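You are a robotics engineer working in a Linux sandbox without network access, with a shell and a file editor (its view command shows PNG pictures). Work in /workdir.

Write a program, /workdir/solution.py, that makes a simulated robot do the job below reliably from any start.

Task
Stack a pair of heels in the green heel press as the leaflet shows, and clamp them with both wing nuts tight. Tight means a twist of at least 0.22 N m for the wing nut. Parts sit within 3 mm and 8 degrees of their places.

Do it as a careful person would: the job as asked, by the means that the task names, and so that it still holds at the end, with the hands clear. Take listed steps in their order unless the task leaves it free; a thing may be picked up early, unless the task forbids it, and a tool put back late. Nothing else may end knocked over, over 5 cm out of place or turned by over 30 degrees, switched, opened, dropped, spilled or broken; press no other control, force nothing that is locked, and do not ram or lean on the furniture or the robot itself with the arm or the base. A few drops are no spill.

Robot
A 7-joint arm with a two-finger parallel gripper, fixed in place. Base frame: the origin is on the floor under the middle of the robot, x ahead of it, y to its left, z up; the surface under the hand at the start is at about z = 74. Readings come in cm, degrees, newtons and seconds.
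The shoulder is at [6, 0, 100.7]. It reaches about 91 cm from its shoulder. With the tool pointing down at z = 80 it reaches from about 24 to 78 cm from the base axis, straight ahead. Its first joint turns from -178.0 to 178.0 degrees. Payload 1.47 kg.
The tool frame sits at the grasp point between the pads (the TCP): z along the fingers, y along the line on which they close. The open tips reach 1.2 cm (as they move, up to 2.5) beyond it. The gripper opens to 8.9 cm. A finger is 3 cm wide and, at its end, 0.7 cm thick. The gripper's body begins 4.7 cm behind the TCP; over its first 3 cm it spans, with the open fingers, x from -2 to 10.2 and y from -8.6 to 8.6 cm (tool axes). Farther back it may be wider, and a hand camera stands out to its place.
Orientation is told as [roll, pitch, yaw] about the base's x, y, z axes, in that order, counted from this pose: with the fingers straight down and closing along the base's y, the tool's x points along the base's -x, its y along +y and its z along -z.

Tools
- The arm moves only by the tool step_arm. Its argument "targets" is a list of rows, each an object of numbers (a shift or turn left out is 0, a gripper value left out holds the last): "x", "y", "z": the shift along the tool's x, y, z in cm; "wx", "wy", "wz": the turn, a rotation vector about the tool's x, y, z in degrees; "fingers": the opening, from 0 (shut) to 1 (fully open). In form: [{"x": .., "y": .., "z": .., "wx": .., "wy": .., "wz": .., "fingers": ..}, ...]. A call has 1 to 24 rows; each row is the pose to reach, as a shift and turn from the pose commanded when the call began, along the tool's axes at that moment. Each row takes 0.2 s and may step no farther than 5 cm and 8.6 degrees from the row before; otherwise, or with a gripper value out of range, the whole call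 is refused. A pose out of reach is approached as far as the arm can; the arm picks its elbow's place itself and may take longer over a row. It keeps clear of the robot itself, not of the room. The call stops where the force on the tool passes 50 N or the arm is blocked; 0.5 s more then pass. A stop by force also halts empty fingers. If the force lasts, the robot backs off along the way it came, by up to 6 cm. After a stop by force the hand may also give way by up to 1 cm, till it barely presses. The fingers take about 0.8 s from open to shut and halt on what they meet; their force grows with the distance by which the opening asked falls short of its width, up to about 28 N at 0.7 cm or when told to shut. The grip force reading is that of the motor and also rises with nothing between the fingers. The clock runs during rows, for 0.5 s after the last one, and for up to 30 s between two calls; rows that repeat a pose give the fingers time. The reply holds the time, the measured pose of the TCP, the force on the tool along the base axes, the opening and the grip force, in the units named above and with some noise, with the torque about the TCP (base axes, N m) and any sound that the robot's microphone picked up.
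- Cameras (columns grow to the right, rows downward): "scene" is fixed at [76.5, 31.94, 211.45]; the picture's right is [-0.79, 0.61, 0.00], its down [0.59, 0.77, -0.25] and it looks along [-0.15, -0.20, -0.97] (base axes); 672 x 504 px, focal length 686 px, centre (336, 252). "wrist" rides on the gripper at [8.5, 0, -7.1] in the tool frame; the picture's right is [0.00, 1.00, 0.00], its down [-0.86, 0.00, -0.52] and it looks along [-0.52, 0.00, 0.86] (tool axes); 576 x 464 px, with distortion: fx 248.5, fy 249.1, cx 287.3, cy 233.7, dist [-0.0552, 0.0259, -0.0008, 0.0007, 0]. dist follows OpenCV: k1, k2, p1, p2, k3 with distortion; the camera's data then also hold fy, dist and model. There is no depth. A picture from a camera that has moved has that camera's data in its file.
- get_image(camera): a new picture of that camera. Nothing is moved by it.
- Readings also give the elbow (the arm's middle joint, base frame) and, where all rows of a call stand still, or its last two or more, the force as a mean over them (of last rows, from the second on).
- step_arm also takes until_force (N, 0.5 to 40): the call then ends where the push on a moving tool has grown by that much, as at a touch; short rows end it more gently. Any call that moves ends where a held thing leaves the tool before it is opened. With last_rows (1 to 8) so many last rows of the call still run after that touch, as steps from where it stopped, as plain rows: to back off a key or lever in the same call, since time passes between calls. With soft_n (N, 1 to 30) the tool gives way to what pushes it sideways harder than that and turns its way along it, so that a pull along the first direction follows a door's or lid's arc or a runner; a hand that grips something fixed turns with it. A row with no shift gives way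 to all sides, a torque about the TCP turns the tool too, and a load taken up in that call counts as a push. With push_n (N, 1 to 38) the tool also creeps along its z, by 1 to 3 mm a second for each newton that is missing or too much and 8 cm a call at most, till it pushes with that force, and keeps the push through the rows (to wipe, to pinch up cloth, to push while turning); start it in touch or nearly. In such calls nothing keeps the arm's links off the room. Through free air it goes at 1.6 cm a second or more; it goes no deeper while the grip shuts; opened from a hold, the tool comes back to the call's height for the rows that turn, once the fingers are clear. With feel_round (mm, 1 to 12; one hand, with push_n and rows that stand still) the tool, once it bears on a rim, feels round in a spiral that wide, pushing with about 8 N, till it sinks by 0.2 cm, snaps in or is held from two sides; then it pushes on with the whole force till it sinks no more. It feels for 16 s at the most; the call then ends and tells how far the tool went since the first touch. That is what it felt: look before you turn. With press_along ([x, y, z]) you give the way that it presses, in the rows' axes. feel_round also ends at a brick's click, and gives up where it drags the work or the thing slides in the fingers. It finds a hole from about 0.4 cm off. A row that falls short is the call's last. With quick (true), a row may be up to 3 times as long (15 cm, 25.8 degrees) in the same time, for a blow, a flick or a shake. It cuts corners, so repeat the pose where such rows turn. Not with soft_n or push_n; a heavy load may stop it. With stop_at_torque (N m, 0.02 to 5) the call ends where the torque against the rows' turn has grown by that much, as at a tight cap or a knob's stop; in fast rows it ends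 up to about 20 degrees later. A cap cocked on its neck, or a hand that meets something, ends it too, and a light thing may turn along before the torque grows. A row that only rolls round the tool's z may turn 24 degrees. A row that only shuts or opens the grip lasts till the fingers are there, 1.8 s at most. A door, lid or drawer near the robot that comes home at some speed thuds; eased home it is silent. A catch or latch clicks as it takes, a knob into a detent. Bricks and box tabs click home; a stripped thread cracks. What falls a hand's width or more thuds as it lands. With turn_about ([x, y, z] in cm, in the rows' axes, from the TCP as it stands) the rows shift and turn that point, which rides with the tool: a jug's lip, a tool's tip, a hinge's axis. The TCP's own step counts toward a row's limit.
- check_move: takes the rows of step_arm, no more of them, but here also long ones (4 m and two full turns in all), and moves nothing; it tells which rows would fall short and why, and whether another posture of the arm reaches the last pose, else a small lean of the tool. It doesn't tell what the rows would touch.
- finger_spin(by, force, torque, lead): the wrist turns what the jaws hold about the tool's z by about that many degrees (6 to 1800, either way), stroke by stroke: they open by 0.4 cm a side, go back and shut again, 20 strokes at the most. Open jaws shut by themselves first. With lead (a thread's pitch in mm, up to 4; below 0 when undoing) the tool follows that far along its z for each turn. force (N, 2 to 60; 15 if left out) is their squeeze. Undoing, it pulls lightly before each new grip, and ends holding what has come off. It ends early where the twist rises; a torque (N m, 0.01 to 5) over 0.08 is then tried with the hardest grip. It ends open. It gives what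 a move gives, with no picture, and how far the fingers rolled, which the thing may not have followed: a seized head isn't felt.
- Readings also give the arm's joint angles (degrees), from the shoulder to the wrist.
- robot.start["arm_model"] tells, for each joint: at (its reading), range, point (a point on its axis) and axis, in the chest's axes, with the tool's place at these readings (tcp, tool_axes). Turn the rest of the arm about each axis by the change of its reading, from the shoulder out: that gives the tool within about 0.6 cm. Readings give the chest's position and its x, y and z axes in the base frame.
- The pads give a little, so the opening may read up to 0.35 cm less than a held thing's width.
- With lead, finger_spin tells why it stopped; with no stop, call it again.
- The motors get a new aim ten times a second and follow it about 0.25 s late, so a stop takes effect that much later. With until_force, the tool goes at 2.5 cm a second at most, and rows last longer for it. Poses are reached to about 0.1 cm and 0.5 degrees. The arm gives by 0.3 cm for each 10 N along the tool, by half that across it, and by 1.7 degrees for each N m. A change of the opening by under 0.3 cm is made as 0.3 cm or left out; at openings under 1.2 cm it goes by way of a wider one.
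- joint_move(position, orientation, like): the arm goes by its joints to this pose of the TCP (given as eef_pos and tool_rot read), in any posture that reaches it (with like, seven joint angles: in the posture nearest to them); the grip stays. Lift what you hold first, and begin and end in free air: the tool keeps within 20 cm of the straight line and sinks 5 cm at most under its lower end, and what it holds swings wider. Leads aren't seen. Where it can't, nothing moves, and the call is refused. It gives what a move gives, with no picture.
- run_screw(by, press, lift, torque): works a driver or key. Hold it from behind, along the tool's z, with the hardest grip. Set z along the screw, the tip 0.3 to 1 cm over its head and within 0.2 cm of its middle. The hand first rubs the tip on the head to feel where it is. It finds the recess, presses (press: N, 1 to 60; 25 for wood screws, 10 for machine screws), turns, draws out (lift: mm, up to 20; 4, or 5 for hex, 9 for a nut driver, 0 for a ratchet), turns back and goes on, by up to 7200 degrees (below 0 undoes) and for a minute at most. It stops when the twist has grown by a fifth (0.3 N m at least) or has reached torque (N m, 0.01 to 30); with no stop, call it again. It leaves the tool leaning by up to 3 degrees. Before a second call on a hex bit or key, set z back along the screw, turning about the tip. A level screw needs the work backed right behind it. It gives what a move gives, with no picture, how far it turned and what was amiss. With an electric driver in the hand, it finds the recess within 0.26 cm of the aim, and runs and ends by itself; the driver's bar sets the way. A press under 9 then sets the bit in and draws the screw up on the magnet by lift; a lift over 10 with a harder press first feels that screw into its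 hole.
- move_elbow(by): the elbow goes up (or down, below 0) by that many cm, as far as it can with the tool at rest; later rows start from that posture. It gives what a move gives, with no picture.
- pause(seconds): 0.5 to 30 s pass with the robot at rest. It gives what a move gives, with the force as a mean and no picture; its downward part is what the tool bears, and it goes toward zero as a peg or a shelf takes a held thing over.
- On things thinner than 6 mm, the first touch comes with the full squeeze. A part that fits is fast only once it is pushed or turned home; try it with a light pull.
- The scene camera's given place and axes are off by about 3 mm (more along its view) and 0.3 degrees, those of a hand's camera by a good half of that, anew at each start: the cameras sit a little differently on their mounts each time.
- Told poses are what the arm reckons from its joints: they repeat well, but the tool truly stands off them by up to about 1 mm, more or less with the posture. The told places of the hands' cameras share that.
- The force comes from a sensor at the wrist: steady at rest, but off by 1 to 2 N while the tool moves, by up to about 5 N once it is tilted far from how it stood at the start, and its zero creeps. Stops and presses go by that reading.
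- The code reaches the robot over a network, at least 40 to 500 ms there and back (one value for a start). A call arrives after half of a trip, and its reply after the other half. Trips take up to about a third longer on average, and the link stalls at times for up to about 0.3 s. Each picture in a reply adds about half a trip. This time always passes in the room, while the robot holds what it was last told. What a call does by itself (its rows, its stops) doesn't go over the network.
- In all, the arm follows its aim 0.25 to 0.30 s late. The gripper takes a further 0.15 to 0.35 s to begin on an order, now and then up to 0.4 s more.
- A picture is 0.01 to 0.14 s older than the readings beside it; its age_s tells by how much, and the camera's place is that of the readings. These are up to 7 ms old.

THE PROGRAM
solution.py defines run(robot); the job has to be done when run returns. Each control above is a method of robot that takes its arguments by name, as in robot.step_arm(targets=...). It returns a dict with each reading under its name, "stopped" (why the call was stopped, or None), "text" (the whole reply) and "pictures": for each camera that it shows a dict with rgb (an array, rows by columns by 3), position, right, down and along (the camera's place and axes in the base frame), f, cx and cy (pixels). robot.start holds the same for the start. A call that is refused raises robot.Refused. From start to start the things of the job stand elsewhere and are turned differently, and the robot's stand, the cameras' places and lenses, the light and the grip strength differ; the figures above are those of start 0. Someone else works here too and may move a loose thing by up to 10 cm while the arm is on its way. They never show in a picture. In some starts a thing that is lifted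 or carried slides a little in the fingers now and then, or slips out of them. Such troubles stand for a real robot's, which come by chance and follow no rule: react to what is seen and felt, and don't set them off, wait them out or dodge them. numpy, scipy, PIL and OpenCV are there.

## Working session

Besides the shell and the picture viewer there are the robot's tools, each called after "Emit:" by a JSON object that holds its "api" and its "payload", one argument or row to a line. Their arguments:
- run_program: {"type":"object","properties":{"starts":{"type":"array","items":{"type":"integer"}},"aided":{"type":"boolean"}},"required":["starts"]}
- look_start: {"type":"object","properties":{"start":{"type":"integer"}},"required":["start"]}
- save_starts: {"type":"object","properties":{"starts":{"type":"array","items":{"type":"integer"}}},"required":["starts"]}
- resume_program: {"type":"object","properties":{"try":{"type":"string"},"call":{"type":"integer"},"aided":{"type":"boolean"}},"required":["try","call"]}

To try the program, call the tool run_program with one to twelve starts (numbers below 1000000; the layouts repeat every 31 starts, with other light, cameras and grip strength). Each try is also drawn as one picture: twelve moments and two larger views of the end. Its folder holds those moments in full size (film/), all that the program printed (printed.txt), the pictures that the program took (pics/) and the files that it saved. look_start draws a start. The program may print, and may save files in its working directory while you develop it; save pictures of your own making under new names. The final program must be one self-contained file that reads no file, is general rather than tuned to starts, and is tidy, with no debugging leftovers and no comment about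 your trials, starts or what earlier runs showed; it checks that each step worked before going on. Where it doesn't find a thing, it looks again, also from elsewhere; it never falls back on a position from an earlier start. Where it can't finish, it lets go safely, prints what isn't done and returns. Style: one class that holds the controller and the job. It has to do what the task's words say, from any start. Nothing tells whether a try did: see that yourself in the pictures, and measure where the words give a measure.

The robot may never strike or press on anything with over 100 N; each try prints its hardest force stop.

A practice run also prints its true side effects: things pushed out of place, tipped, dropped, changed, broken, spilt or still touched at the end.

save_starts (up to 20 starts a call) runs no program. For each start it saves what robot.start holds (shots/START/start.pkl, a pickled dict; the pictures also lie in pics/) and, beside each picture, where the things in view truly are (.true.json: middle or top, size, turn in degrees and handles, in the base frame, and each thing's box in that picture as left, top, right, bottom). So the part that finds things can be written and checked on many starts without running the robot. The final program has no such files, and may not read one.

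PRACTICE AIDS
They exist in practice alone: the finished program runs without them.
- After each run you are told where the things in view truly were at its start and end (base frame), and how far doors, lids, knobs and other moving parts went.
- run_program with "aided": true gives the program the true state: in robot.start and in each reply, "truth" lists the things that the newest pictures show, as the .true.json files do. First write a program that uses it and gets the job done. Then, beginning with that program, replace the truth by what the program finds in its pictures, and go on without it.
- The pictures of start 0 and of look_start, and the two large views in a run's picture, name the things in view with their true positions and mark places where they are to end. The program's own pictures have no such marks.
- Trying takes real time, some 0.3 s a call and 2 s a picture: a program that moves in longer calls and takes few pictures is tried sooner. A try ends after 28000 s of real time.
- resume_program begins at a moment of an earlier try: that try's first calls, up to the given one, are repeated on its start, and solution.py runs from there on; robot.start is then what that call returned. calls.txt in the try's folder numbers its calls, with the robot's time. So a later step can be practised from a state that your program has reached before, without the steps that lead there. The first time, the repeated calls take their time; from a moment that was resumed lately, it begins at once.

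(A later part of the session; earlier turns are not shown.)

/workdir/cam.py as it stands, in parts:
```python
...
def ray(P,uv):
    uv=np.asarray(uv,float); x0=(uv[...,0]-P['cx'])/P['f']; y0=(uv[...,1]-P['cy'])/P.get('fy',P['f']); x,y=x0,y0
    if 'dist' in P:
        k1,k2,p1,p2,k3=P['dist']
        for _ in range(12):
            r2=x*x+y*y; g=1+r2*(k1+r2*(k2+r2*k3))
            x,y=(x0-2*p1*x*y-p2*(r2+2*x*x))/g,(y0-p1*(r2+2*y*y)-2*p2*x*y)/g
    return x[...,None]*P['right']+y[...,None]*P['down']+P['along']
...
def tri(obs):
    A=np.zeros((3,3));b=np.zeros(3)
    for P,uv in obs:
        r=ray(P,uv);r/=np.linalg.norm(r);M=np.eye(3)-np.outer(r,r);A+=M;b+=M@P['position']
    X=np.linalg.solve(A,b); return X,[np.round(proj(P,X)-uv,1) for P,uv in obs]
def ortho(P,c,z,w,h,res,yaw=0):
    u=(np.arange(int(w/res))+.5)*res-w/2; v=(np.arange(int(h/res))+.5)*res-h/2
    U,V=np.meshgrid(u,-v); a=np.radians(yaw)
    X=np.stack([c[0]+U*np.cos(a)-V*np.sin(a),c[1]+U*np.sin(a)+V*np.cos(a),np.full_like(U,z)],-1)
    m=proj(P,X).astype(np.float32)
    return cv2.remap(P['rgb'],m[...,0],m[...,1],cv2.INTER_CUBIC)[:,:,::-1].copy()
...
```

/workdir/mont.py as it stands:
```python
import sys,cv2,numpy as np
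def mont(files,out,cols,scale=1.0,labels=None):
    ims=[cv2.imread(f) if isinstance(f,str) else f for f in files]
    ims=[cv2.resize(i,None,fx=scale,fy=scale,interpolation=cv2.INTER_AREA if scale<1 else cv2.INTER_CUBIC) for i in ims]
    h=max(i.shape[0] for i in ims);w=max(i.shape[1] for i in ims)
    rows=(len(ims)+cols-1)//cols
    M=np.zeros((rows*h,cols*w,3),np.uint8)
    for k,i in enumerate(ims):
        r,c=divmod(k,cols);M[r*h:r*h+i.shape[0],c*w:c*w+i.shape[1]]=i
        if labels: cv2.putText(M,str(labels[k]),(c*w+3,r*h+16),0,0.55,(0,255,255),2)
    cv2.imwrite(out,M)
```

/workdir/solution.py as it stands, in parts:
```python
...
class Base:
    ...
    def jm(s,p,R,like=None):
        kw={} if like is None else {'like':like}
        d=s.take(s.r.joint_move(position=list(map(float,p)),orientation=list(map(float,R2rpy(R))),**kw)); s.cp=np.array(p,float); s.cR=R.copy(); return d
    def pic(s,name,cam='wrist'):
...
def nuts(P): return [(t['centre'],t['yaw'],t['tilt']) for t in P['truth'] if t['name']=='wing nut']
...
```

View /workdir/v/a.png

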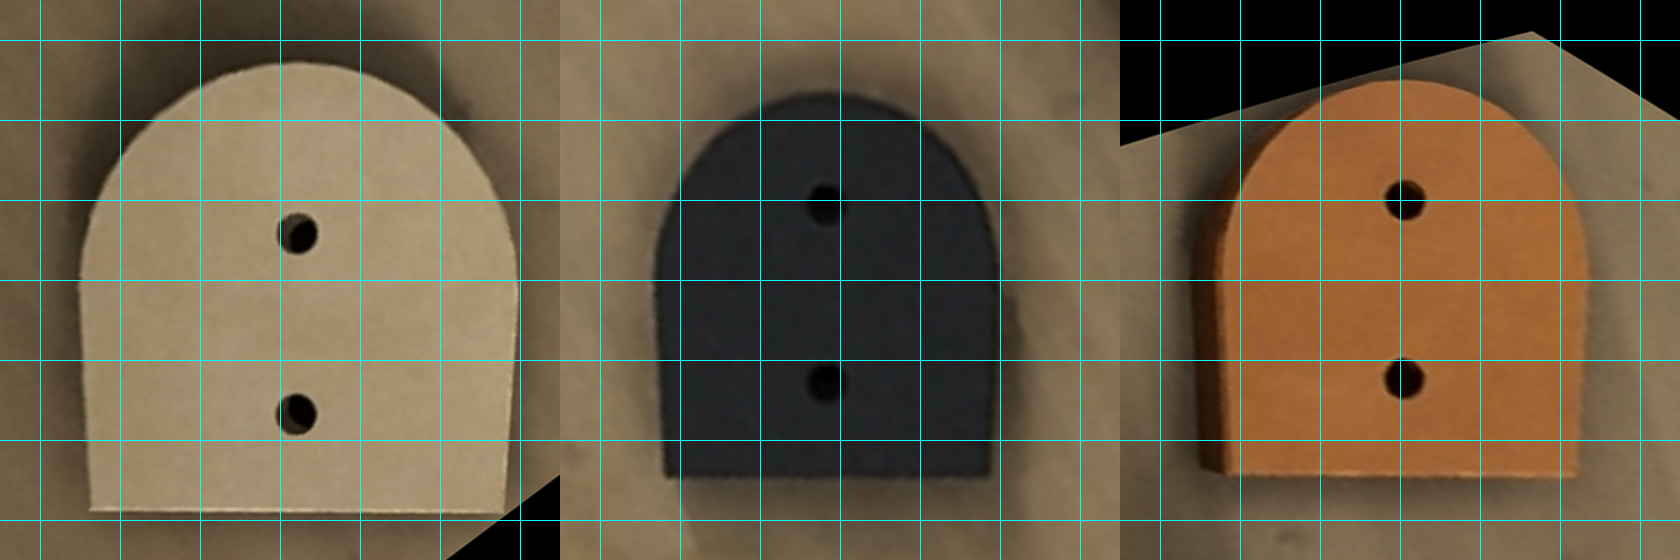

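```bash
cd /workdir; mkdir -p src; cat > src/a_geometry.py <<'E'
"""Stack a pair of heels in the green heel press and clamp them with both wing nuts.

Lengths are in cm and angles in degrees. A pose is a 4 x 4 matrix in the base frame.
The press frame lies on the bench midway between the studs: x runs from stud to stud
and y points to the round backs of the heels.
"""
from itertools import product
from types import SimpleNamespace

import cv2
import numpy as np
from scipy.spatial import ConvexHull
from scipy.spatial.transform import Rotation

# ------------------------------------------------------------------------------ poses

X, Y, Z = 0, 1, 2
UP = np.array([0.0, 0.0, 1.0])


def rotations(axis, radians):
    """Rotation matrices about one coordinate axis, for any array of angles."""
    i, j = (axis + 1) % 3, (axis + 2) % 3
    matrix = np.zeros(np.shape(radians) + (3, 3))
    matrix[..., axis, axis] = 1
    matrix[..., i, i] = matrix[..., j, j] = np.cos(radians)
    matrix[..., j, i] = np.sin(radians)
    matrix[..., i, j] = -matrix[..., j, i]
    return matrix


def frame(axes, origin=(0, 0, 0)):
    pose = np.eye(4)
    pose[:3, :3], pose[:3, 3] = axes, origin
    return pose


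def shift(x=0.0, y=0.0, z=0.0):
    return frame(np.eye(3), (x, y, z))


def turn(axis, degrees):
    return frame(rotations(axis, np.radians(degrees)))


def twist(values):
    """The pose given by a shift and a rotation vector."""
    return frame(Rotation.from_rotvec(values[3:], degrees=True).as_matrix(), values[:3])


def untwist(pose):
    return np.r_[pose[:3, 3], Rotation.from_matrix(pose[:3, :3]).as_rotvec(degrees=True)]


def inverse(pose):
    return frame(pose[:3, :3].T, -pose[:3, :3].T @ pose[:3, 3])


def carry(pose, points):
    return np.asarray(points, float) @ pose[:3, :3].T + pose[:3, 3]


def raised(pose, height):
    return shift(z=height) @ pose


def heading(pose):
    return np.degrees(np.arctan2(pose[1, 0], pose[0, 0]))


def tilt(pose):
    return np.degrees(np.arccos(np.clip(pose[2, 2], -1, 1)))


def apart(first, second):
    """Horizontal distance between two poses."""
    return np.linalg.norm(first[:2, 3] - second[:2, 3])


def unit(vectors):
    return vectors / (np.linalg.norm(vectors, axis=-1, keepdims=True) + 1e-12)


def box(xs, ys, zs):
    return np.array(list(product(xs, ys, zs)), float)


def arc(centre, radius, first, last, count):
    angles = np.radians(np.linspace(first, last, count))
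    return np.asarray(centre) + radius * np.c_[np.cos(angles), np.sin(angles)]


def circle(centre, radius, count=12):
    return arc(centre, radius, 0, 360, count + 1)[:-1]


def level(outline, height):
    return np.c_[outline, np.full(len(outline), height)]


def prism(outline, bottom, top):
    return np.r_[level(outline, bottom), level(outline, top)]


def rectangle(half_x, half_y):
    return np.array([[half_x, -half_y], [half_x, half_y], [-half_x, half_y], [-half_x, -half_y]])


# -------------------------------------------------------------------------------- arm

BENCH_Z = 74.0
SHOULDER = np.array([6.0, 0.0, 100.7])
UPPER_ARM = np.array([5.25, 0.0, 29.3])
FOREARM = np.array([-7.75, 0.0, 34.25])
HAND = np.array([-7.6, 0.0, 24.68])
FLANGE_TO_TOOL = np.diag([-1.0, -1.0, 1.0])
TOOL_DOWN = turn(Y, 180)
JOINT_RANGE = np.array([[-168, 168], [-70, 112], [-80, 80], [34, 174],
                        [-125, 125], [-88, 170], [-168, 168]])
FULL_OPENING = 8.89
PAD_HALF = 1.55
CAMERA_AT = np.array([8.5, 0.0, -7.1])


def forward(joints):
    """Tool pose, elbow and wrist point for the given joint angles."""
    q = np.radians(joints)
    upper = rotations(Z, q[0]) @ rotations(Y, q[1]) @ rotations(Z, q[2])
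    fore = upper @ rotations(Y, q[3])
    hand = fore @ rotations(Z, q[4]) @ rotations(Y, q[5])
    elbow = SHOULDER + upper @ UPPER_ARM
    wrist = elbow + fore @ FOREARM
    return frame(hand @ rotations(Z, q[6]) @ FLANGE_TO_TOOL, wrist + hand @ HAND), elbow, wrist


def postures(tool):
    """Joint angles that reach a tool pose, one or more for each angle of the last joint."""
    q7 = np.radians(np.arange(-168, 169, 3.0))
    hand = tool[:3, :3] @ FLANGE_TO_TOOL @ rotations(Z, -q7)
    wrist = tool[:3, 3] - hand @ HAND - SHOULDER
    upper, fore = np.linalg.norm(UPPER_ARM), np.linalg.norm(FOREARM)
    bend = ((wrist ** 2).sum(1) - upper ** 2 - fore ** 2) / (2 * upper * fore)
    q4 = (np.arccos(np.clip(bend, -1, 1)) + np.arctan2(UPPER_ARM[0], UPPER_ARM[2])
          - np.arctan2(FOREARM[0], FOREARM[2]))
    in_fore = FOREARM + np.einsum("nji,j->ni", rotations(Y, q4), UPPER_ARM)
    in_hand = np.einsum("nji,nj->ni", hand, wrist)
    sine = -in_hand[:, 1] / np.minimum(in_fore[:, 0], -1e-6)
    solvable = (abs(bend) < 1) & (abs(sine) < 1)
    found = []
    for q5 in (np.arcsin(np.clip(sine, -1, 1)), np.pi - np.arcsin(np.clip(sine, -1, 1))):
        q6 = (np.arctan2(in_fore[:, 0] * np.cos(q5), in_fore[:, 2])
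              - np.arctan2(in_hand[:, 0], in_hand[:, 2]))
        arm = hand @ rotations(Y, -q6) @ rotations(Z, -q5) @ rotations(Y, -q4)
        for side in (1, -1):
            q1 = np.arctan2(side * arm[:, 1, 2], side * arm[:, 0, 2])
            q2 = side * np.arccos(np.clip(arm[:, 2, 2], -1, 1))
            q3 = np.arctan2(side * arm[:, 2, 1], -side * arm[:, 2, 0])
            found.append(np.degrees(np.c_[q1, q2, q3, q4, q5, q6, q7])[solvable])
    joints = (np.concatenate(found) + 180) % 360 - 180
    return joints[((joints >= JOINT_RANGE[:, 0]) & (joints <= JOINT_RANGE[:, 1])).all(1)]


def strain(joints):
    """How awkward postures are: elbow swung aside, arm stretched or a joint near its end."""
    q = np.asarray(joints).T
    return (abs(q[2]) + 0.3 * abs(q[4]) + 2 * np.maximum(0, abs(q[6]) - 150)
            + 3 * np.maximum(0, 50 - q[3]) + 2 * np.maximum(0, -70 - q[5]))


def posture(tool, near=None):
    """The easiest posture for a tool pose, or the one closest to `near`; None if out of reach."""
    joints = postures(tool)
    if not len(joints):
        return None
    cost = strain(joints)
    if near is not None:
        cost = 0.2 * cost + abs(joints - near).sum(1)
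    return joints[cost.argmin()]


def tip_reach(opening):
    """How far the fingertips stand beyond the TCP: they swing forward as they close."""
    return np.sqrt(5.5 ** 2 - (opening / 2 - 0.9) ** 2) - 2.934


def finger_pieces(opening):
    """Convex pieces of both fingers and their links, in the tool frame."""
    tip, pad = tip_reach(opening), opening / 2
    pieces = [
        box((-PAD_HALF, PAD_HALF), (pad, pad + 0.72), (tip - 3.9, tip)),
        box((-1.1, 1.1), (pad + 0.3, pad + 1.42), (tip - 4.5, tip - 1.25)),
        np.r_[box((-1.2, 1.2), (pad + 0.3, pad + 1.5), (tip - 3.3,)),
              box((-1.2, 1.2), (pad + 1.0, pad + 3.7), (tip - 5.6, tip - 7.0))],
        np.r_[box((-1.9, 1.9), (pad + 0.35, pad + 1.85), (tip - 3.9, tip - 4.9)),
              box((-1.9, 1.9), (1.2, 3.2), (-7.6,))],
        np.r_[box((-1.2, 1.2), (pad + 2.0, pad + 4.1), (tip - 6.2,)),
              box((-1.2, 1.2), (3.0, 5.8), (-8.6,))],
    ]
    return pieces + [piece * (1, -1, 1) for piece in pieces]


def finger_probes(opening):
    """Points on the fingers that stand for them when clearance is checked."""
    tip, pad = tip_reach(opening), opening / 2
    across = np.linspace(-PAD_HALF, PAD_HALF, 7)
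    points = np.r_[box(across, (pad, pad + 0.72), (tip, tip - 0.7, tip - 1.5, tip - 2.5)),
                   box((-1.1, 0, 1.1), (pad + 1.42,), (tip - 1.25, tip - 2.2, tip - 3.3)),
                   box((-1.9, -0.6, 0.6, 1.9), (pad + 0.4, pad + 1.1, pad + 1.85), (tip - 4,)),
                   box((-1.2, -0.4, 0.4, 1.2), (pad + 2.6,), (tip - 4.6,)),
                   box((-1.2, -0.4, 0.4, 1.2), (pad + 3.3, pad + 4.0), (tip - 5.6, tip - 7))]
    return np.r_[points, points * (1, -1, 1)]


PALM_BALLS = np.r_[
    np.c_[box((-1, 0, 1), np.arange(-4.5, 4.6, 1.5), (-7.6,)), np.full(21, 1.4)],
    np.c_[box((-1, 1), (-3, 0, 3), (-9.6, -12.5)), np.full(12, 3.0)],
    np.c_[box((7.4, 9.2), (-1.2, 1.2), (-7.2, -9.2)), np.full(8, 1.5)],
    [[6.5, 0, -12, 2.0], [0, 0, -16, 5.2], [0, 0, -20, 5.5], [0, 0, -25, 5.5]],
]


def arm_balls(joints):
    """Balls (centre and radius) that cover the palm, the camera, the wrist and the forearm."""
    tool, elbow, wrist = forward(joints)
    links = np.linspace(wrist, elbow, 6)
    return np.r_[np.c_[carry(tool, PALM_BALLS[:, :3]), PALM_BALLS[:, 3]],
                 np.c_[links, np.full(len(links), 8.0)]]


def solid(points):
    """Face planes of the convex body that reaches from the points down through the bench."""
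    planes = ConvexHull(np.r_[points, level(points[:, :2], BENCH_Z - 40)]).equations
    planes = planes[planes[:, 2] > -0.5]
    return planes[np.unique(planes.round(3), axis=0, return_index=True)[1]]


def bundle(solids):
    """Solids packed for `gaps`."""
    return np.concatenate(solids), np.cumsum([0] + [len(s) for s in solids[:-1]])


def gaps(points, bundled):
    """Distance from each point to the nearest solid; negative inside one."""
    planes, starts = bundled
    return np.maximum.reduceat(points @ planes[:, :3].T + planes[:, 3], starts, axis=1).min(1)


E
cat > src/b_models.py <<'E'
# ------------------------------------------------------------------------------ parts

LAYERS = ("dark lift", "pale lift", "oxblood lift", "tan lift", "rubber top piece")
CAUL, BAR, NUT = "wooden caul", "pressure bar", "wing nut"
PRESS, RACK, LEAFLET = "heel press", "bar rest", "leaflet"
WANTED = {**dict.fromkeys(LAYERS, 2), CAUL: 1, BAR: 1, NUT: 2}

LAYER_THICKNESS = 0.8
BREAST_Y = -2.3
PLATE_TOP, PIN_TOP, STUD_TOP = 1.6, 5.6, 8.7
HEEL_X, STUD_X = 4.0, 10.6
HUB_RADIUS, HUB_HEIGHT, WING_SPAN = 0.85, 1.35, 4.4
WING = np.array([[0.7, 0.3], [1.2, 0.35], [2.2, 1.3], [2.15, 2.0], [1.95, 2.3],
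                 [1.45, 2.3], [1.2, 2.12], [0.7, 1.35]])

STEP, HOLE, LINE = 0, 1, 2


def trace(corners, spacing, style=STEP, facing=UP):
    """Samples along a closed polygon: point, tangent, the way it must be seen from, style.

    With facing None a sample is seen from outside the polygon, which runs anticlockwise.
    """
    sides = np.roll(corners, -1, 0) - corners
    ends = np.cumsum(np.linalg.norm(sides, axis=1))
    count = max(int(ends[-1] / spacing), 8)
    along = (np.arange(count) + 0.5) * ends[-1] / count
    side = np.searchsorted(ends, along)
    tangents = unit(sides)[side]
    points = corners[side] + sides[side] - tangents * (ends[side] - along)[:, None]
    faces = np.cross(tangents, UP) if facing is None else np.tile(facing, (count, 1))
    return np.c_[points, tangents, faces, np.full(count, style)]


def slab(outline, thickness, holes, hole_radius, spacing, colour):
    """A flat part with holes. Its frame lies in its underside, midway between the holes."""
    top = trace(level(outline, thickness), spacing)
    rims = [trace(level(circle(at, hole_radius, 48), thickness), 0.13, HOLE) for at in holes]
    edges = np.concatenate([top, trace(level(outline, 0), 2 * spacing, facing=None)] + rims)
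    return SimpleNamespace(outline=outline, thickness=thickness, holes=np.array(holes), top=top,
                           hole_radius=hole_radius, edges=edges, colour=np.array(colour),
                           pieces=[prism(outline, 0, thickness)])


def heel_outline(width, length, breast=BREAST_Y):
    radius = width / 2
    return np.r_[[[-0.94 * radius, breast], [0.94 * radius, breast]],
                 arc((0, breast + length - radius), radius, 0, 180, 19)]


def heel_layer(width, length, colour):
    model = slab(heel_outline(width, length), LAYER_THICKNESS, [(0, -1.1), (0, 1.1)],
                 0.25, 0.3, colour)
    model.width, model.length = width, length
    return model


def clamp_bar(width, thickness, colour):
    model = slab(rectangle(12, width / 2), thickness, [(-STUD_X, 0), (STUD_X, 0)],
                 0.5, 0.5, colour)
    model.width = width
    return model


def wing_nut():
    """Its frame lies in the foot of the hub: z along the bore, x along the wings."""
    wing = prism(WING, -0.17, 0.17)[:, [0, 2, 1]]
    return SimpleNamespace(pieces=[prism(circle((0, 0), HUB_RADIUS, 24), 0, HUB_HEIGHT),
                                   wing, wing * (-1, 1, 1)],
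                           edges=trace(level(circle((0, 0), 0.42, 48), HUB_HEIGHT), 0.15, HOLE))


def heel_press():
    plate = np.concatenate([arc((12 * np.sign(np.cos(np.radians(a + 45))),
                                 3.7 * np.sign(np.sin(np.radians(a + 45))) + 0.1),
                                1.0, a, a + 90, 4) for a in (0, 90, 180, 270)])
    top = trace(level(plate, PLATE_TOP), 0.7)
    lines = [trace(level(heel_outline(6.1, 6.1, -2.5) + (x, 0), PLATE_TOP), 0.3, LINE)
             for x in (-HEEL_X, HEEL_X)]
    screws = [trace(level(circle(at, 0.42, 48), PLATE_TOP + 0.05), 0.2)
              for at in product((-11.6, 11.6), (-3.4, 3.6))]
    posts = [prism(circle((x, 0), 0.42, 8), 0, STUD_TOP) for x in (-STUD_X, STUD_X)]
    pins = [box((x - 0.2, x + 0.2), (-1.3, 1.3), (0, PIN_TOP)) for x in (-HEEL_X, HEEL_X)]
    return SimpleNamespace(top=top, thickness=PLATE_TOP, edges=np.concatenate(lines + screws),
                           pieces=[prism(plate, 0, PLATE_TOP)] + posts + pins)


MODELS = {
    "dark lift": heel_layer(5.8, 5.8, (-0.54, 0.15, -0.10)),
    "pale lift": heel_layer(5.4, 5.5, (0.37, -0.03, -0.04)),
    "oxblood lift": heel_layer(5.0, 5.2, (-0.43, 0.59, -0.20)),
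    "tan lift": heel_layer(4.65, 4.95, (-0.05, 0.27, 0.34)),
    "rubber top piece": heel_layer(4.3, 4.7, (-0.88, -0.19, -0.30)),
    CAUL: clamp_bar(3.6, 1.2, (0.28, 0.05, 0.05)),
    BAR: clamp_bar(2.0, 0.8, (0.25, -0.13, -0.22)),
    NUT: wing_nut(),
    PRESS: heel_press(),
}


E
cat > src/c_vision.py <<'E'
# ----------------------------------------------------------------------------- vision

TO_TONES = np.array([[1 / 3, 1, 0], [1 / 3, -1, 1], [1 / 3, 0, -1]], np.float32)


def make_view(picture, mount=None, tool=None, opening=None):
    """A picture with its camera. For the wrist camera the gripper's own image is masked.

    `tones` holds the logarithms of brightness, of red over green and of green over blue.
    """
    rgb = np.asarray(picture["rgb"], np.float32)
    axes = np.c_[picture["right"], picture["down"], picture["along"]]
    told = frame(Rotation.from_matrix(axes).as_matrix(), picture["position"])
    view = SimpleNamespace(
        rgb=rgb, tones=np.log(rgb + 8) @ TO_TONES, told=told, tool=tool,
        eye=told if mount is None else told @ mount,
        focal=np.array([picture["f"], picture.get("fy") or picture["f"]]),
        centre=np.array([picture["cx"], picture["cy"]]),
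        lens=np.zeros(5) if picture.get("dist") is None else np.array(picture["dist"]),
        usable=np.zeros(rgb.shape[:2], np.uint8))
    view.usable[2:-2, 2:-2] = 1
    if tool is not None:
        view.usable[int(project(view, carry(tool, [3.9, 0, -6.0]))[1]):] = 0
        for piece in finger_pieces(opening):
            hide(view, carry(tool, piece))
    return view


def project(view, points):
    local = (points - view.eye[:3, 3]) @ view.eye[:3, :3]
    depth = np.maximum(local[..., 2], 0.5)
    x, y = np.clip(local[..., 0] / depth, -3, 3), np.clip(local[..., 1] / depth, -3, 3)
    k1, k2, p1, p2, k3 = view.lens
    r2 = x * x + y * y
    gain = 1 + r2 * (k1 + r2 * (k2 + r2 * k3))
    bent = np.stack([x * gain + 2 * p1 * x * y + p2 * (r2 + 2 * x * x),
                     y * gain + p1 * (r2 + 2 * y * y) + 2 * p2 * x * y], -1)
    return bent * view.focal + view.centre


def hide(view, points):
    """Mark the image of a convex body as not to be used."""
    hull = cv2.convexHull(project(view, points).round().astype(np.int32))
    cv2.fillConvexPoly(view.usable, hull, 0)
    cv2.polylines(view.usable, [hull], True, 0, 5)


def sample(image, pixels, how=cv2.INTER_LINEAR):
    """Image values at an array of pixel positions; zero outside the image."""
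    pixels = np.asarray(pixels, np.float32)
    rows = pixels.reshape(-1, pixels.shape[-2], 2)
    return cv2.remap(image, rows, None, how).reshape(pixels.shape[:-1] + image.shape[2:])


def in_sight(view, points):
    return sample(view.usable, project(view, points), cv2.INTER_NEAREST) > 0


def plan_view(view, centre, half, cell):
    """The picture as seen from straight above, on the level plane through `centre`."""
    count = int(round(half / cell))
    steps = np.arange(-count, count + 1) * cell
    points = np.asarray(centre) + np.stack(np.broadcast_arrays(steps, steps[:, None], 0.0), -1)
    pixels = project(view, points)
    per_cell = cell * view.focal[0] / (view.eye[2, 3] - centre[2])
    tones = cv2.GaussianBlur(view.tones, (0, 0), max(0.4 * per_cell, 0.4))
    return sample(tones, pixels), sample(view.usable, pixels, cv2.INTER_NEAREST) > 0, points


def silhouette(pieces, eye):
    """Samples along the outline of a group of convex pieces, as seen from `eye`."""
    ahead = unit(-eye)
    side = unit(np.cross(ahead, UP + (0.13, 0.07, 0)))
    axes = np.c_[side, np.cross(side, ahead), ahead]

    def flatten(points):
        local = (points - eye) @ axes
        return local[:, :2] / local[:, 2:] * np.linalg.norm(eye)

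    hulls = [ConvexHull(flatten(piece)) for piece in pieces]
    rims = []
    for piece, hull in zip(pieces, hulls):
        rim = trace(piece[hull.vertices], 0.15, facing=-ahead)
        for other in hulls:
            if other is not hull:
                depth = flatten(rim[:, :3]) @ other.equations[:, :2].T + other.equations[:, 2]
                rim = rim[depth.max(1) > 0.06]
        rims.append(rim)
    return np.concatenate(rims)


def visible_edges(view, kind, pose):
    """The edge samples of a thing that face the camera, in the thing's own frame."""
    model = MODELS[kind]
    eye = carry(inverse(pose), view.eye[:3, 3])
    facing = (unit(eye - model.edges[:, :3]) * model.edges[:, 6:9]).sum(1)
    if kind == NUT:
        return np.r_[silhouette(model.pieces, eye), model.edges[facing > 0.55]]
    return model.edges[facing > 0.1]


def find_edges(view, points, tangents, styles, reach):
    """Search across each predicted edge: its pixel normal, the offset found and the contrast."""
    pixels = project(view, points)
    along = unit(project(view, points + 0.02 * tangents) - pixels)
    normals = np.c_[-along[:, 1], along[:, 0]]
    steps = np.arange(-np.ceil(reach) - 2, np.ceil(reach) + 2.1, 0.5)
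    lines = pixels[:, None] + steps[:, None] * normals[:, None]
    colours = sum(sample(view.rgb, lines + k * along[:, None]) for k in (-0.8, 0, 0.8)) / 3
    scale = colours.mean((1, 2))[:, None] + 25
    rise = colours[:, 5:-3] - colours[:, 3:-5]
    grey = colours.mean(2)
    contrast = np.sqrt(rise.mean(2) ** 2 + 6 * rise.var(2))
    contrast = np.where(styles[:, None] == HOLE, rise.mean(2), contrast)
    ridge = grey[:, 4:-4] - (grey[:, :-8] + grey[:, 8:]) / 2
    contrast = np.where(styles[:, None] == LINE, ridge, contrast) / scale
    steps = steps[4:-4]
    before, here, after = contrast[:, :-2], contrast[:, 1:-1], contrast[:, 2:]
    peaks = np.where((here >= before) & (here > after), np.maximum(here, 0), 0)
    best = (np.sqrt(peaks) * np.exp(-(steps[1:-1] / reach) ** 2)).argmax(1)
    pick = np.arange(len(best)), best
    bulge = np.minimum(before[pick] + after[pick] - 2 * here[pick], -1e-9)
    offsets = steps[1:-1][best] + np.clip(0.25 * (before[pick] - after[pick]) / bulge, -0.3, 0.3)
    return normals, offsets, peaks[pick]


def measure_edges(view, kind, pose, reach):
    """Edge points in sight, their offsets, contrasts, pixels per cm of shift and styles."""
    edges = visible_edges(view, kind, pose)
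    edges = edges[in_sight(view, carry(pose, edges[:, :3]))] if len(edges) else edges
    if len(edges) < 8:
        return None
    points = carry(pose, edges[:, :3])
    normals, offsets, contrast = find_edges(view, points, edges[:, 3:6] @ pose[:3, :3].T,
                                            edges[:, 9], reach)
    moved = project(view, points[:, None] + 0.01 * np.eye(3)) - project(view, points)[:, None]
    return points, offsets, contrast, np.einsum("nij,nj->ni", moved, normals) * 100, edges[:, 9]


def fit(views, kind, pose, spread, axes=np.eye(3), reaches=(5, 3.5, 2.5, 2, 2), mount_spread=None):
    """Move a thing's pose until its edges lie on those in the pictures.

    `spread` tells how far each shift and turn, along `axes`, may be off beforehand.
    With `mount_spread` the camera's place on the wrist is fitted too and set in the views.
    """
    spreads = np.r_[spread, np.zeros(6) if mount_spread is None else mount_spread] + 1e-5
    values = np.zeros(12)
    pivot = frame(axes, pose[:3, 3])
    if mount_spread is not None:
        values[6:] = untwist(inverse(views[0].told) @ views[0].eye)
    current = pose
    for reach in reaches:
        rows, offsets, weights = [], [], []
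        for view in views:
            measured = measure_edges(view, kind, current, reach)
            if measured is None:
                continue
            points, offset, contrast, slope, _ = measured
            about_thing = np.radians(np.cross(points - current[:3, 3], slope))
            about_eye = np.radians(np.cross(points - view.eye[:3, 3], slope))
            rows.append(np.c_[slope @ axes, about_thing @ axes,
                              -slope @ view.eye[:3, :3], -about_eye @ view.eye[:3, :3]])
            offsets.append(offset)
            weights.append(contrast ** 2 / (contrast ** 2 + 0.06 ** 2))
        if not rows:
            break
        rows, offsets, weights = map(np.concatenate, (rows, offsets, weights))
        step = np.zeros(12)
        for tolerance in (reach, reach / 2, reach / 4, reach / 5):
            trust = weights / (1 + ((offsets - rows @ step) / tolerance) ** 2) ** 2
            step = np.linalg.solve((rows.T * trust) @ rows + np.diag(spreads ** -2),
                                   (rows.T * trust) @ offsets - values / spreads ** 2)
        values += step
        current = pivot @ twist(values[:6]) @ inverse(pivot) @ pose
        if mount_spread is not None:
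            for view in views:
                view.eye = view.told @ twist(values[6:])
    return current


def support(view, kind, pose):
    """The share of a thing's edges in sight that the picture bears out, and the share in sight."""
    measured = measure_edges(view, kind, pose, 2.5)
    if measured is None:
        return 0.0, 0.0
    _, offsets, contrast, _, _ = measured
    agree = np.clip(contrast / 0.05 - 0.3, 0, 1) * np.exp(-(offsets / 1.0) ** 2)
    return agree.mean(), len(agree) / len(visible_edges(view, kind, pose))


def edge_field(tones, seen):
    """For twelve directions, how clearly an edge runs that way at each cell of a plan view."""
    tones = tones * np.array([1, 1.6, 1.6], np.float32)
    dx, dy = (cv2.Sobel(tones, cv2.CV_32F, *order, scale=0.125) for order in ((1, 0), (0, 1)))
    xx, yy, xy = (dx * dx).sum(2), (dy * dy).sum(2), (dx * dy).sum(2)
    gain = cv2.erode(seen.astype(np.uint8), np.ones((3, 3))) / (xx + yy + np.float32(0.05 ** 2))
    return [((yy - xx) * np.float32(np.cos(angle)) - xy * np.float32(2 * np.sin(angle))) * gain
            for angle in np.radians(np.arange(0, 360, 30))]


def sweep(field, cell, outlines, margin):
    """Slide outlines (points and tangents) over an edge field: best score and outline per cell."""
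    size = field[0].shape[0] - 2 * margin
    best, which = np.full((size, size), -1, np.float32), np.zeros((size, size), int)
    for index, (points, tangents) in enumerate(outlines):
        cells = np.clip(np.round(points[:, :2] / cell).astype(int), -margin, margin) + margin
        ways = np.round(np.degrees(np.arctan2(tangents[:, 1], tangents[:, 0])) / 15).astype(int)
        total = np.zeros((size, size), np.float32)
        for (column, row), way in zip(cells.tolist(), (ways % 12).tolist()):
            total += field[way][row:row + size, column:column + size]
        total /= len(cells)
        which[total > best] = index
        best = np.maximum(best, total)
    return best, which


def summits(score, least, spacing, count):
    """Rows and columns of the highest local maxima of a score map."""
    top = cv2.dilate(score, np.ones((2 * spacing + 1,) * 2))
    rows, columns = np.nonzero((score >= top) & (score > least))
    return [(rows[i], columns[i]) for i in np.argsort(-score[rows, columns])[:count]]


E
cat > mk.sh <<'E'
#!/bin/bash
# usage: mk.sh [extra files]  -> solution.py
cd /workdir; cat src/[a-z]_*.py "$@" > solution.py; cat src/[a-z]_*.py > lib.py
E
chmod +x mk.sh; ./mk.sh; cat > dv.py <<'E'
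import pickle,cv2,numpy as np,json,glob,time
from mont import mont
import lib
from lib import *
np.set_printoptions(suppress=True,precision=2,linewidth=200)
def load(f): return pickle.load(open(f,'rb'))
def oldview(f):
    P=load(f); return make_view(P,None,frame(P['tR'],P['tp']),P['grip'])
def draw(view,items,scale=1.5,crop=None,mask=True):
    im=np.clip(255*(view.rgb/255)**.75,0,255).astype(np.uint8)[:,:,::-1].copy()
    if mask:
        e=cv2.morphologyEx(view.usable,cv2.MORPH_GRADIENT,np.ones((2,2))); im[e>0]=(255,0,255)
    x0=y0=0
    if crop is not None:
        c=project(view,np.array(crop[0],float)); r=crop[1]; x0,y0=int(c[0]-r),int(c[1]-r)
        im=cv2.warpAffine(im,np.float32([[1,0,-x0],[0,1,-y0]]),(2*r,2*r))
    im=cv2.resize(im,None,fx=scale,fy=scale,interpolation=cv2.INTER_CUBIC)
    for it in items:
        kind,pose=it[:2]
        e=visible_edges(view,kind,pose); px=(project(view,carry(pose,e[:,:3]))-(x0,y0)+.5)*scale-.5
        for p in px: cv2.circle(im,tuple(np.round(p*16).astype(int).tolist()),10,(0,255,0),-1,cv2.LINE_AA,4)
        if len(it)>2: cv2.putText(im,it[2],tuple(px.mean(0).astype(int).tolist()),0,.45,(0,255,255),1)
    return im
E
python3 - <<'E'
from dv import *
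V=[oldview(f'runs/004_start4/a{i}.pkl') for i in (6,7,8,9)]+[oldview('runs/006_start4/n9.pkl'),oldview('runs/005_start4/g0.3.pkl')]
P=shift(62,3.6,74)@turn(Z,180)
P=fit(V[:4],PRESS,P,[1,1,.1,0,0,2],mount_spread=[.17]*6,reaches=(8,6,4,3,2,2)); print(P[:3,3],heading(P),untwist(inverse(V[0].told)@V[0].eye),[support(v,PRESS,P) for v in V])
mont([draw(v,[(PRESS,P)],1.15) for v in V],'v/a.png',3)
E
```

```text
[62.1   3.6  74.11] 179.84153551203545 [ 0.08  0.05  0.24  0.06 -0.02  0.03] [(np.float64(0.718986162264607), 1.0), (np.float64(0.7225545907447306), 1.0), (np.float64(0.7527878784428025), 0.9329896907216495), (np.float64(0.44038793298484347), 1.0), (np.float64(0.1359479790464165), 0.6030927835051546), (np.float64(0.46883156174133456), 0.4587628865979381)]
```

View /workdir/v/a.png

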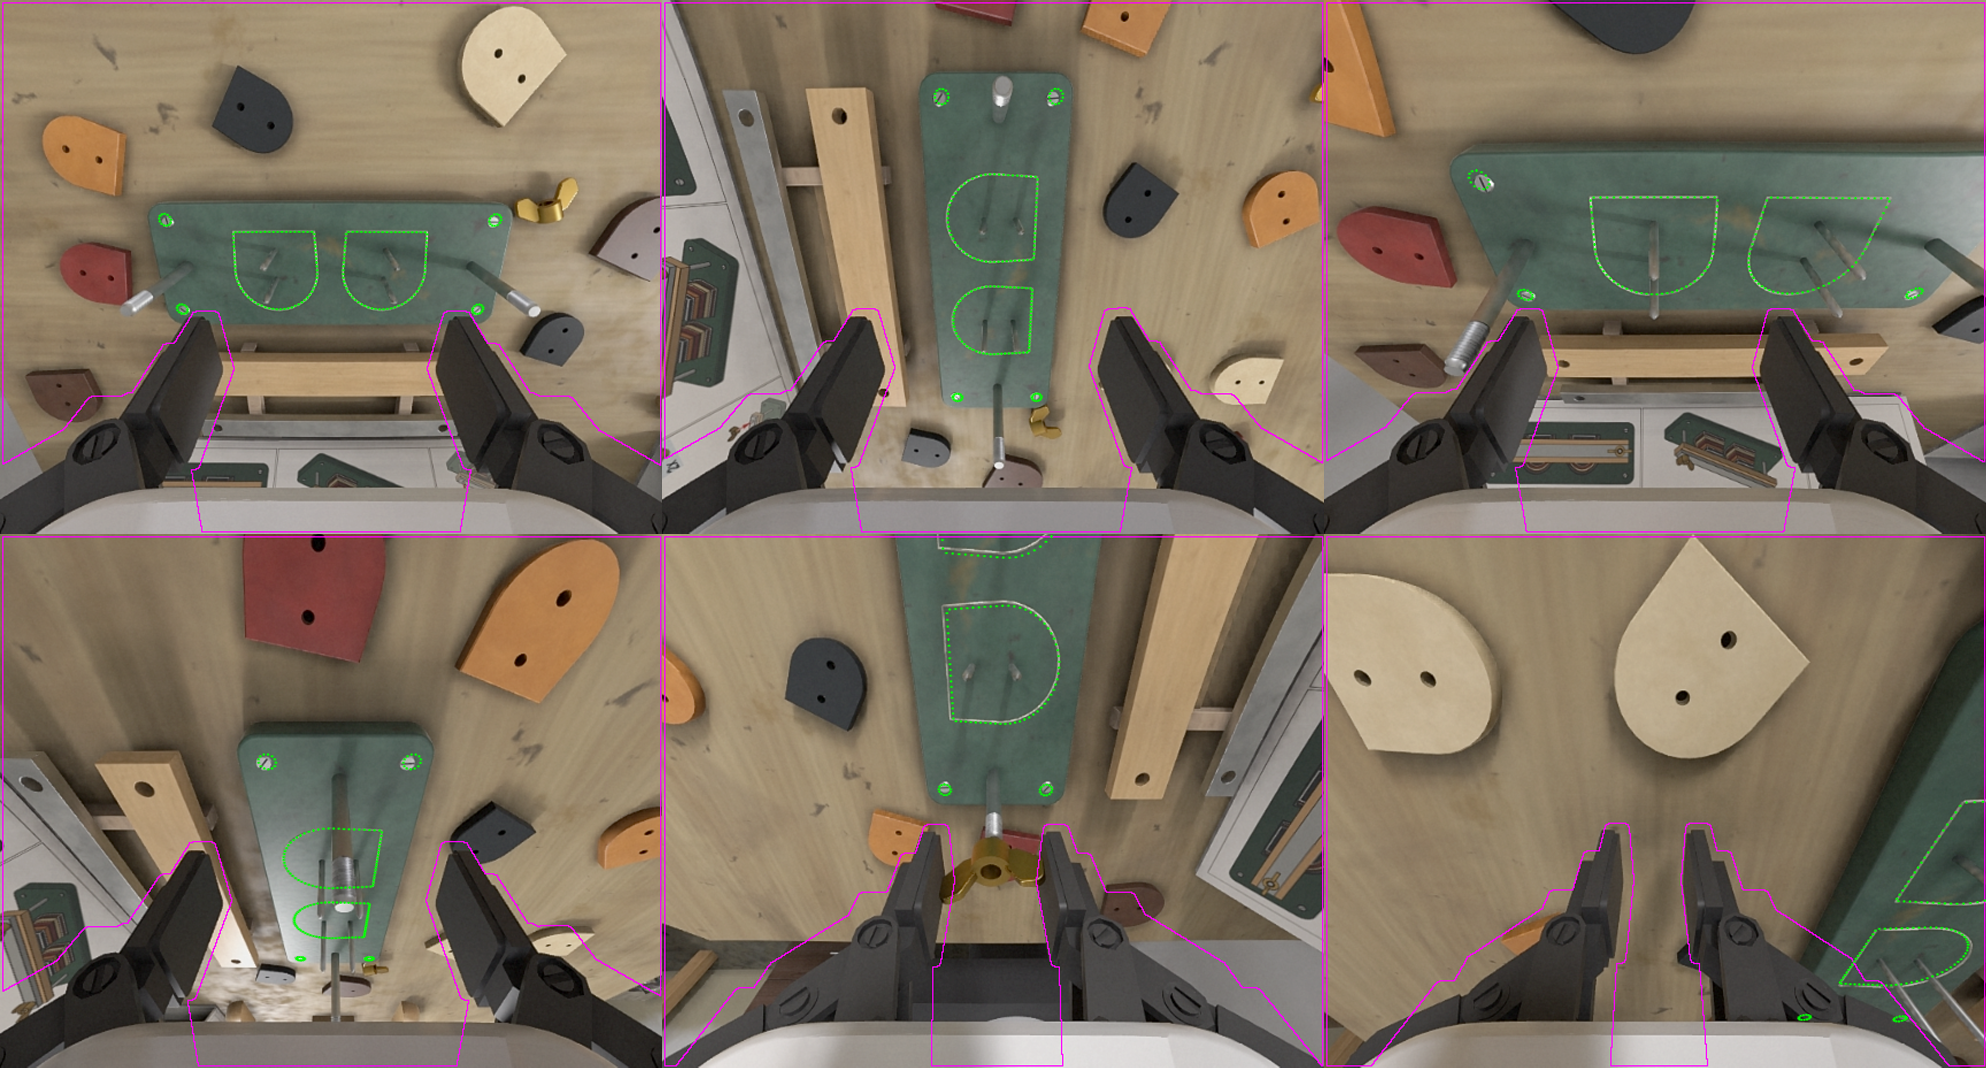

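```bash
cd /workdir; python3 - <<'E'
from cam import *
from mont import mont
np.set_printoptions(suppress=True,precision=2)
A=[load(f'runs/004_start4/a{i}.pkl') for i in range(13)]
f=lambda x,y,c=0,r=0:((x-634*c)/1.1-.5,(y-510*r)/1.1-.5)
print(tri([(A[0],f(132,110)),(A[1],f(775,91,1))]),tri([(A[0],f(502,110)),(A[3],f(496,602,0,1))]))
print(tri([(A[0],f(562,406)),(A[5],f(1902,878,2,1))]))
for uv in (f(67,404),f(562,406),f(132,110),f(502,110)):
    r=ray(A[0],np.array(uv)); x=41 if uv[0]<280 else 83; print(A[0]['position']+r*(x-A[0]['position'][0])/r[0])
s=load('shots/12/start.pkl')['pictures']['scene']; s2=load('shots/19/start.pkl')['pictures']['scene']
im=ortho(s2,(72.6,2.2),75.2,30,16,.03,-84); im2=ortho(A[7],(62,-9),75.2,30,16,.03,180)
for I in (im,im2):
  for g in range(0,1000,100): cv2.line(I,(g,0),(g,600),(255,255,0),1); cv2.line(I,(0,g+67),(1000,g+67),(255,255,0),1)
mont([im,im2],'v/a.png',2,.9)
E
```

```text
(array([ 41.13, -14.64,  74.96]), [array([0.4, 0.2]), array([-0.7, -0.5])]) (array([ 84.99, -15.55,  71.4 ]), [array([-0.1,  0.1]), array([ 0.1, -0.1])])
(array([ 85.  , -32.55,  99.81]), [array([-1.7, -1.8]), array([4.1, 3. ])])
[ 41.   -29.67 100.84]
[ 83.   -30.08 100.69]
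[ 41.   -14.65  74.81]
[ 83.   -14.64  74.57]
```

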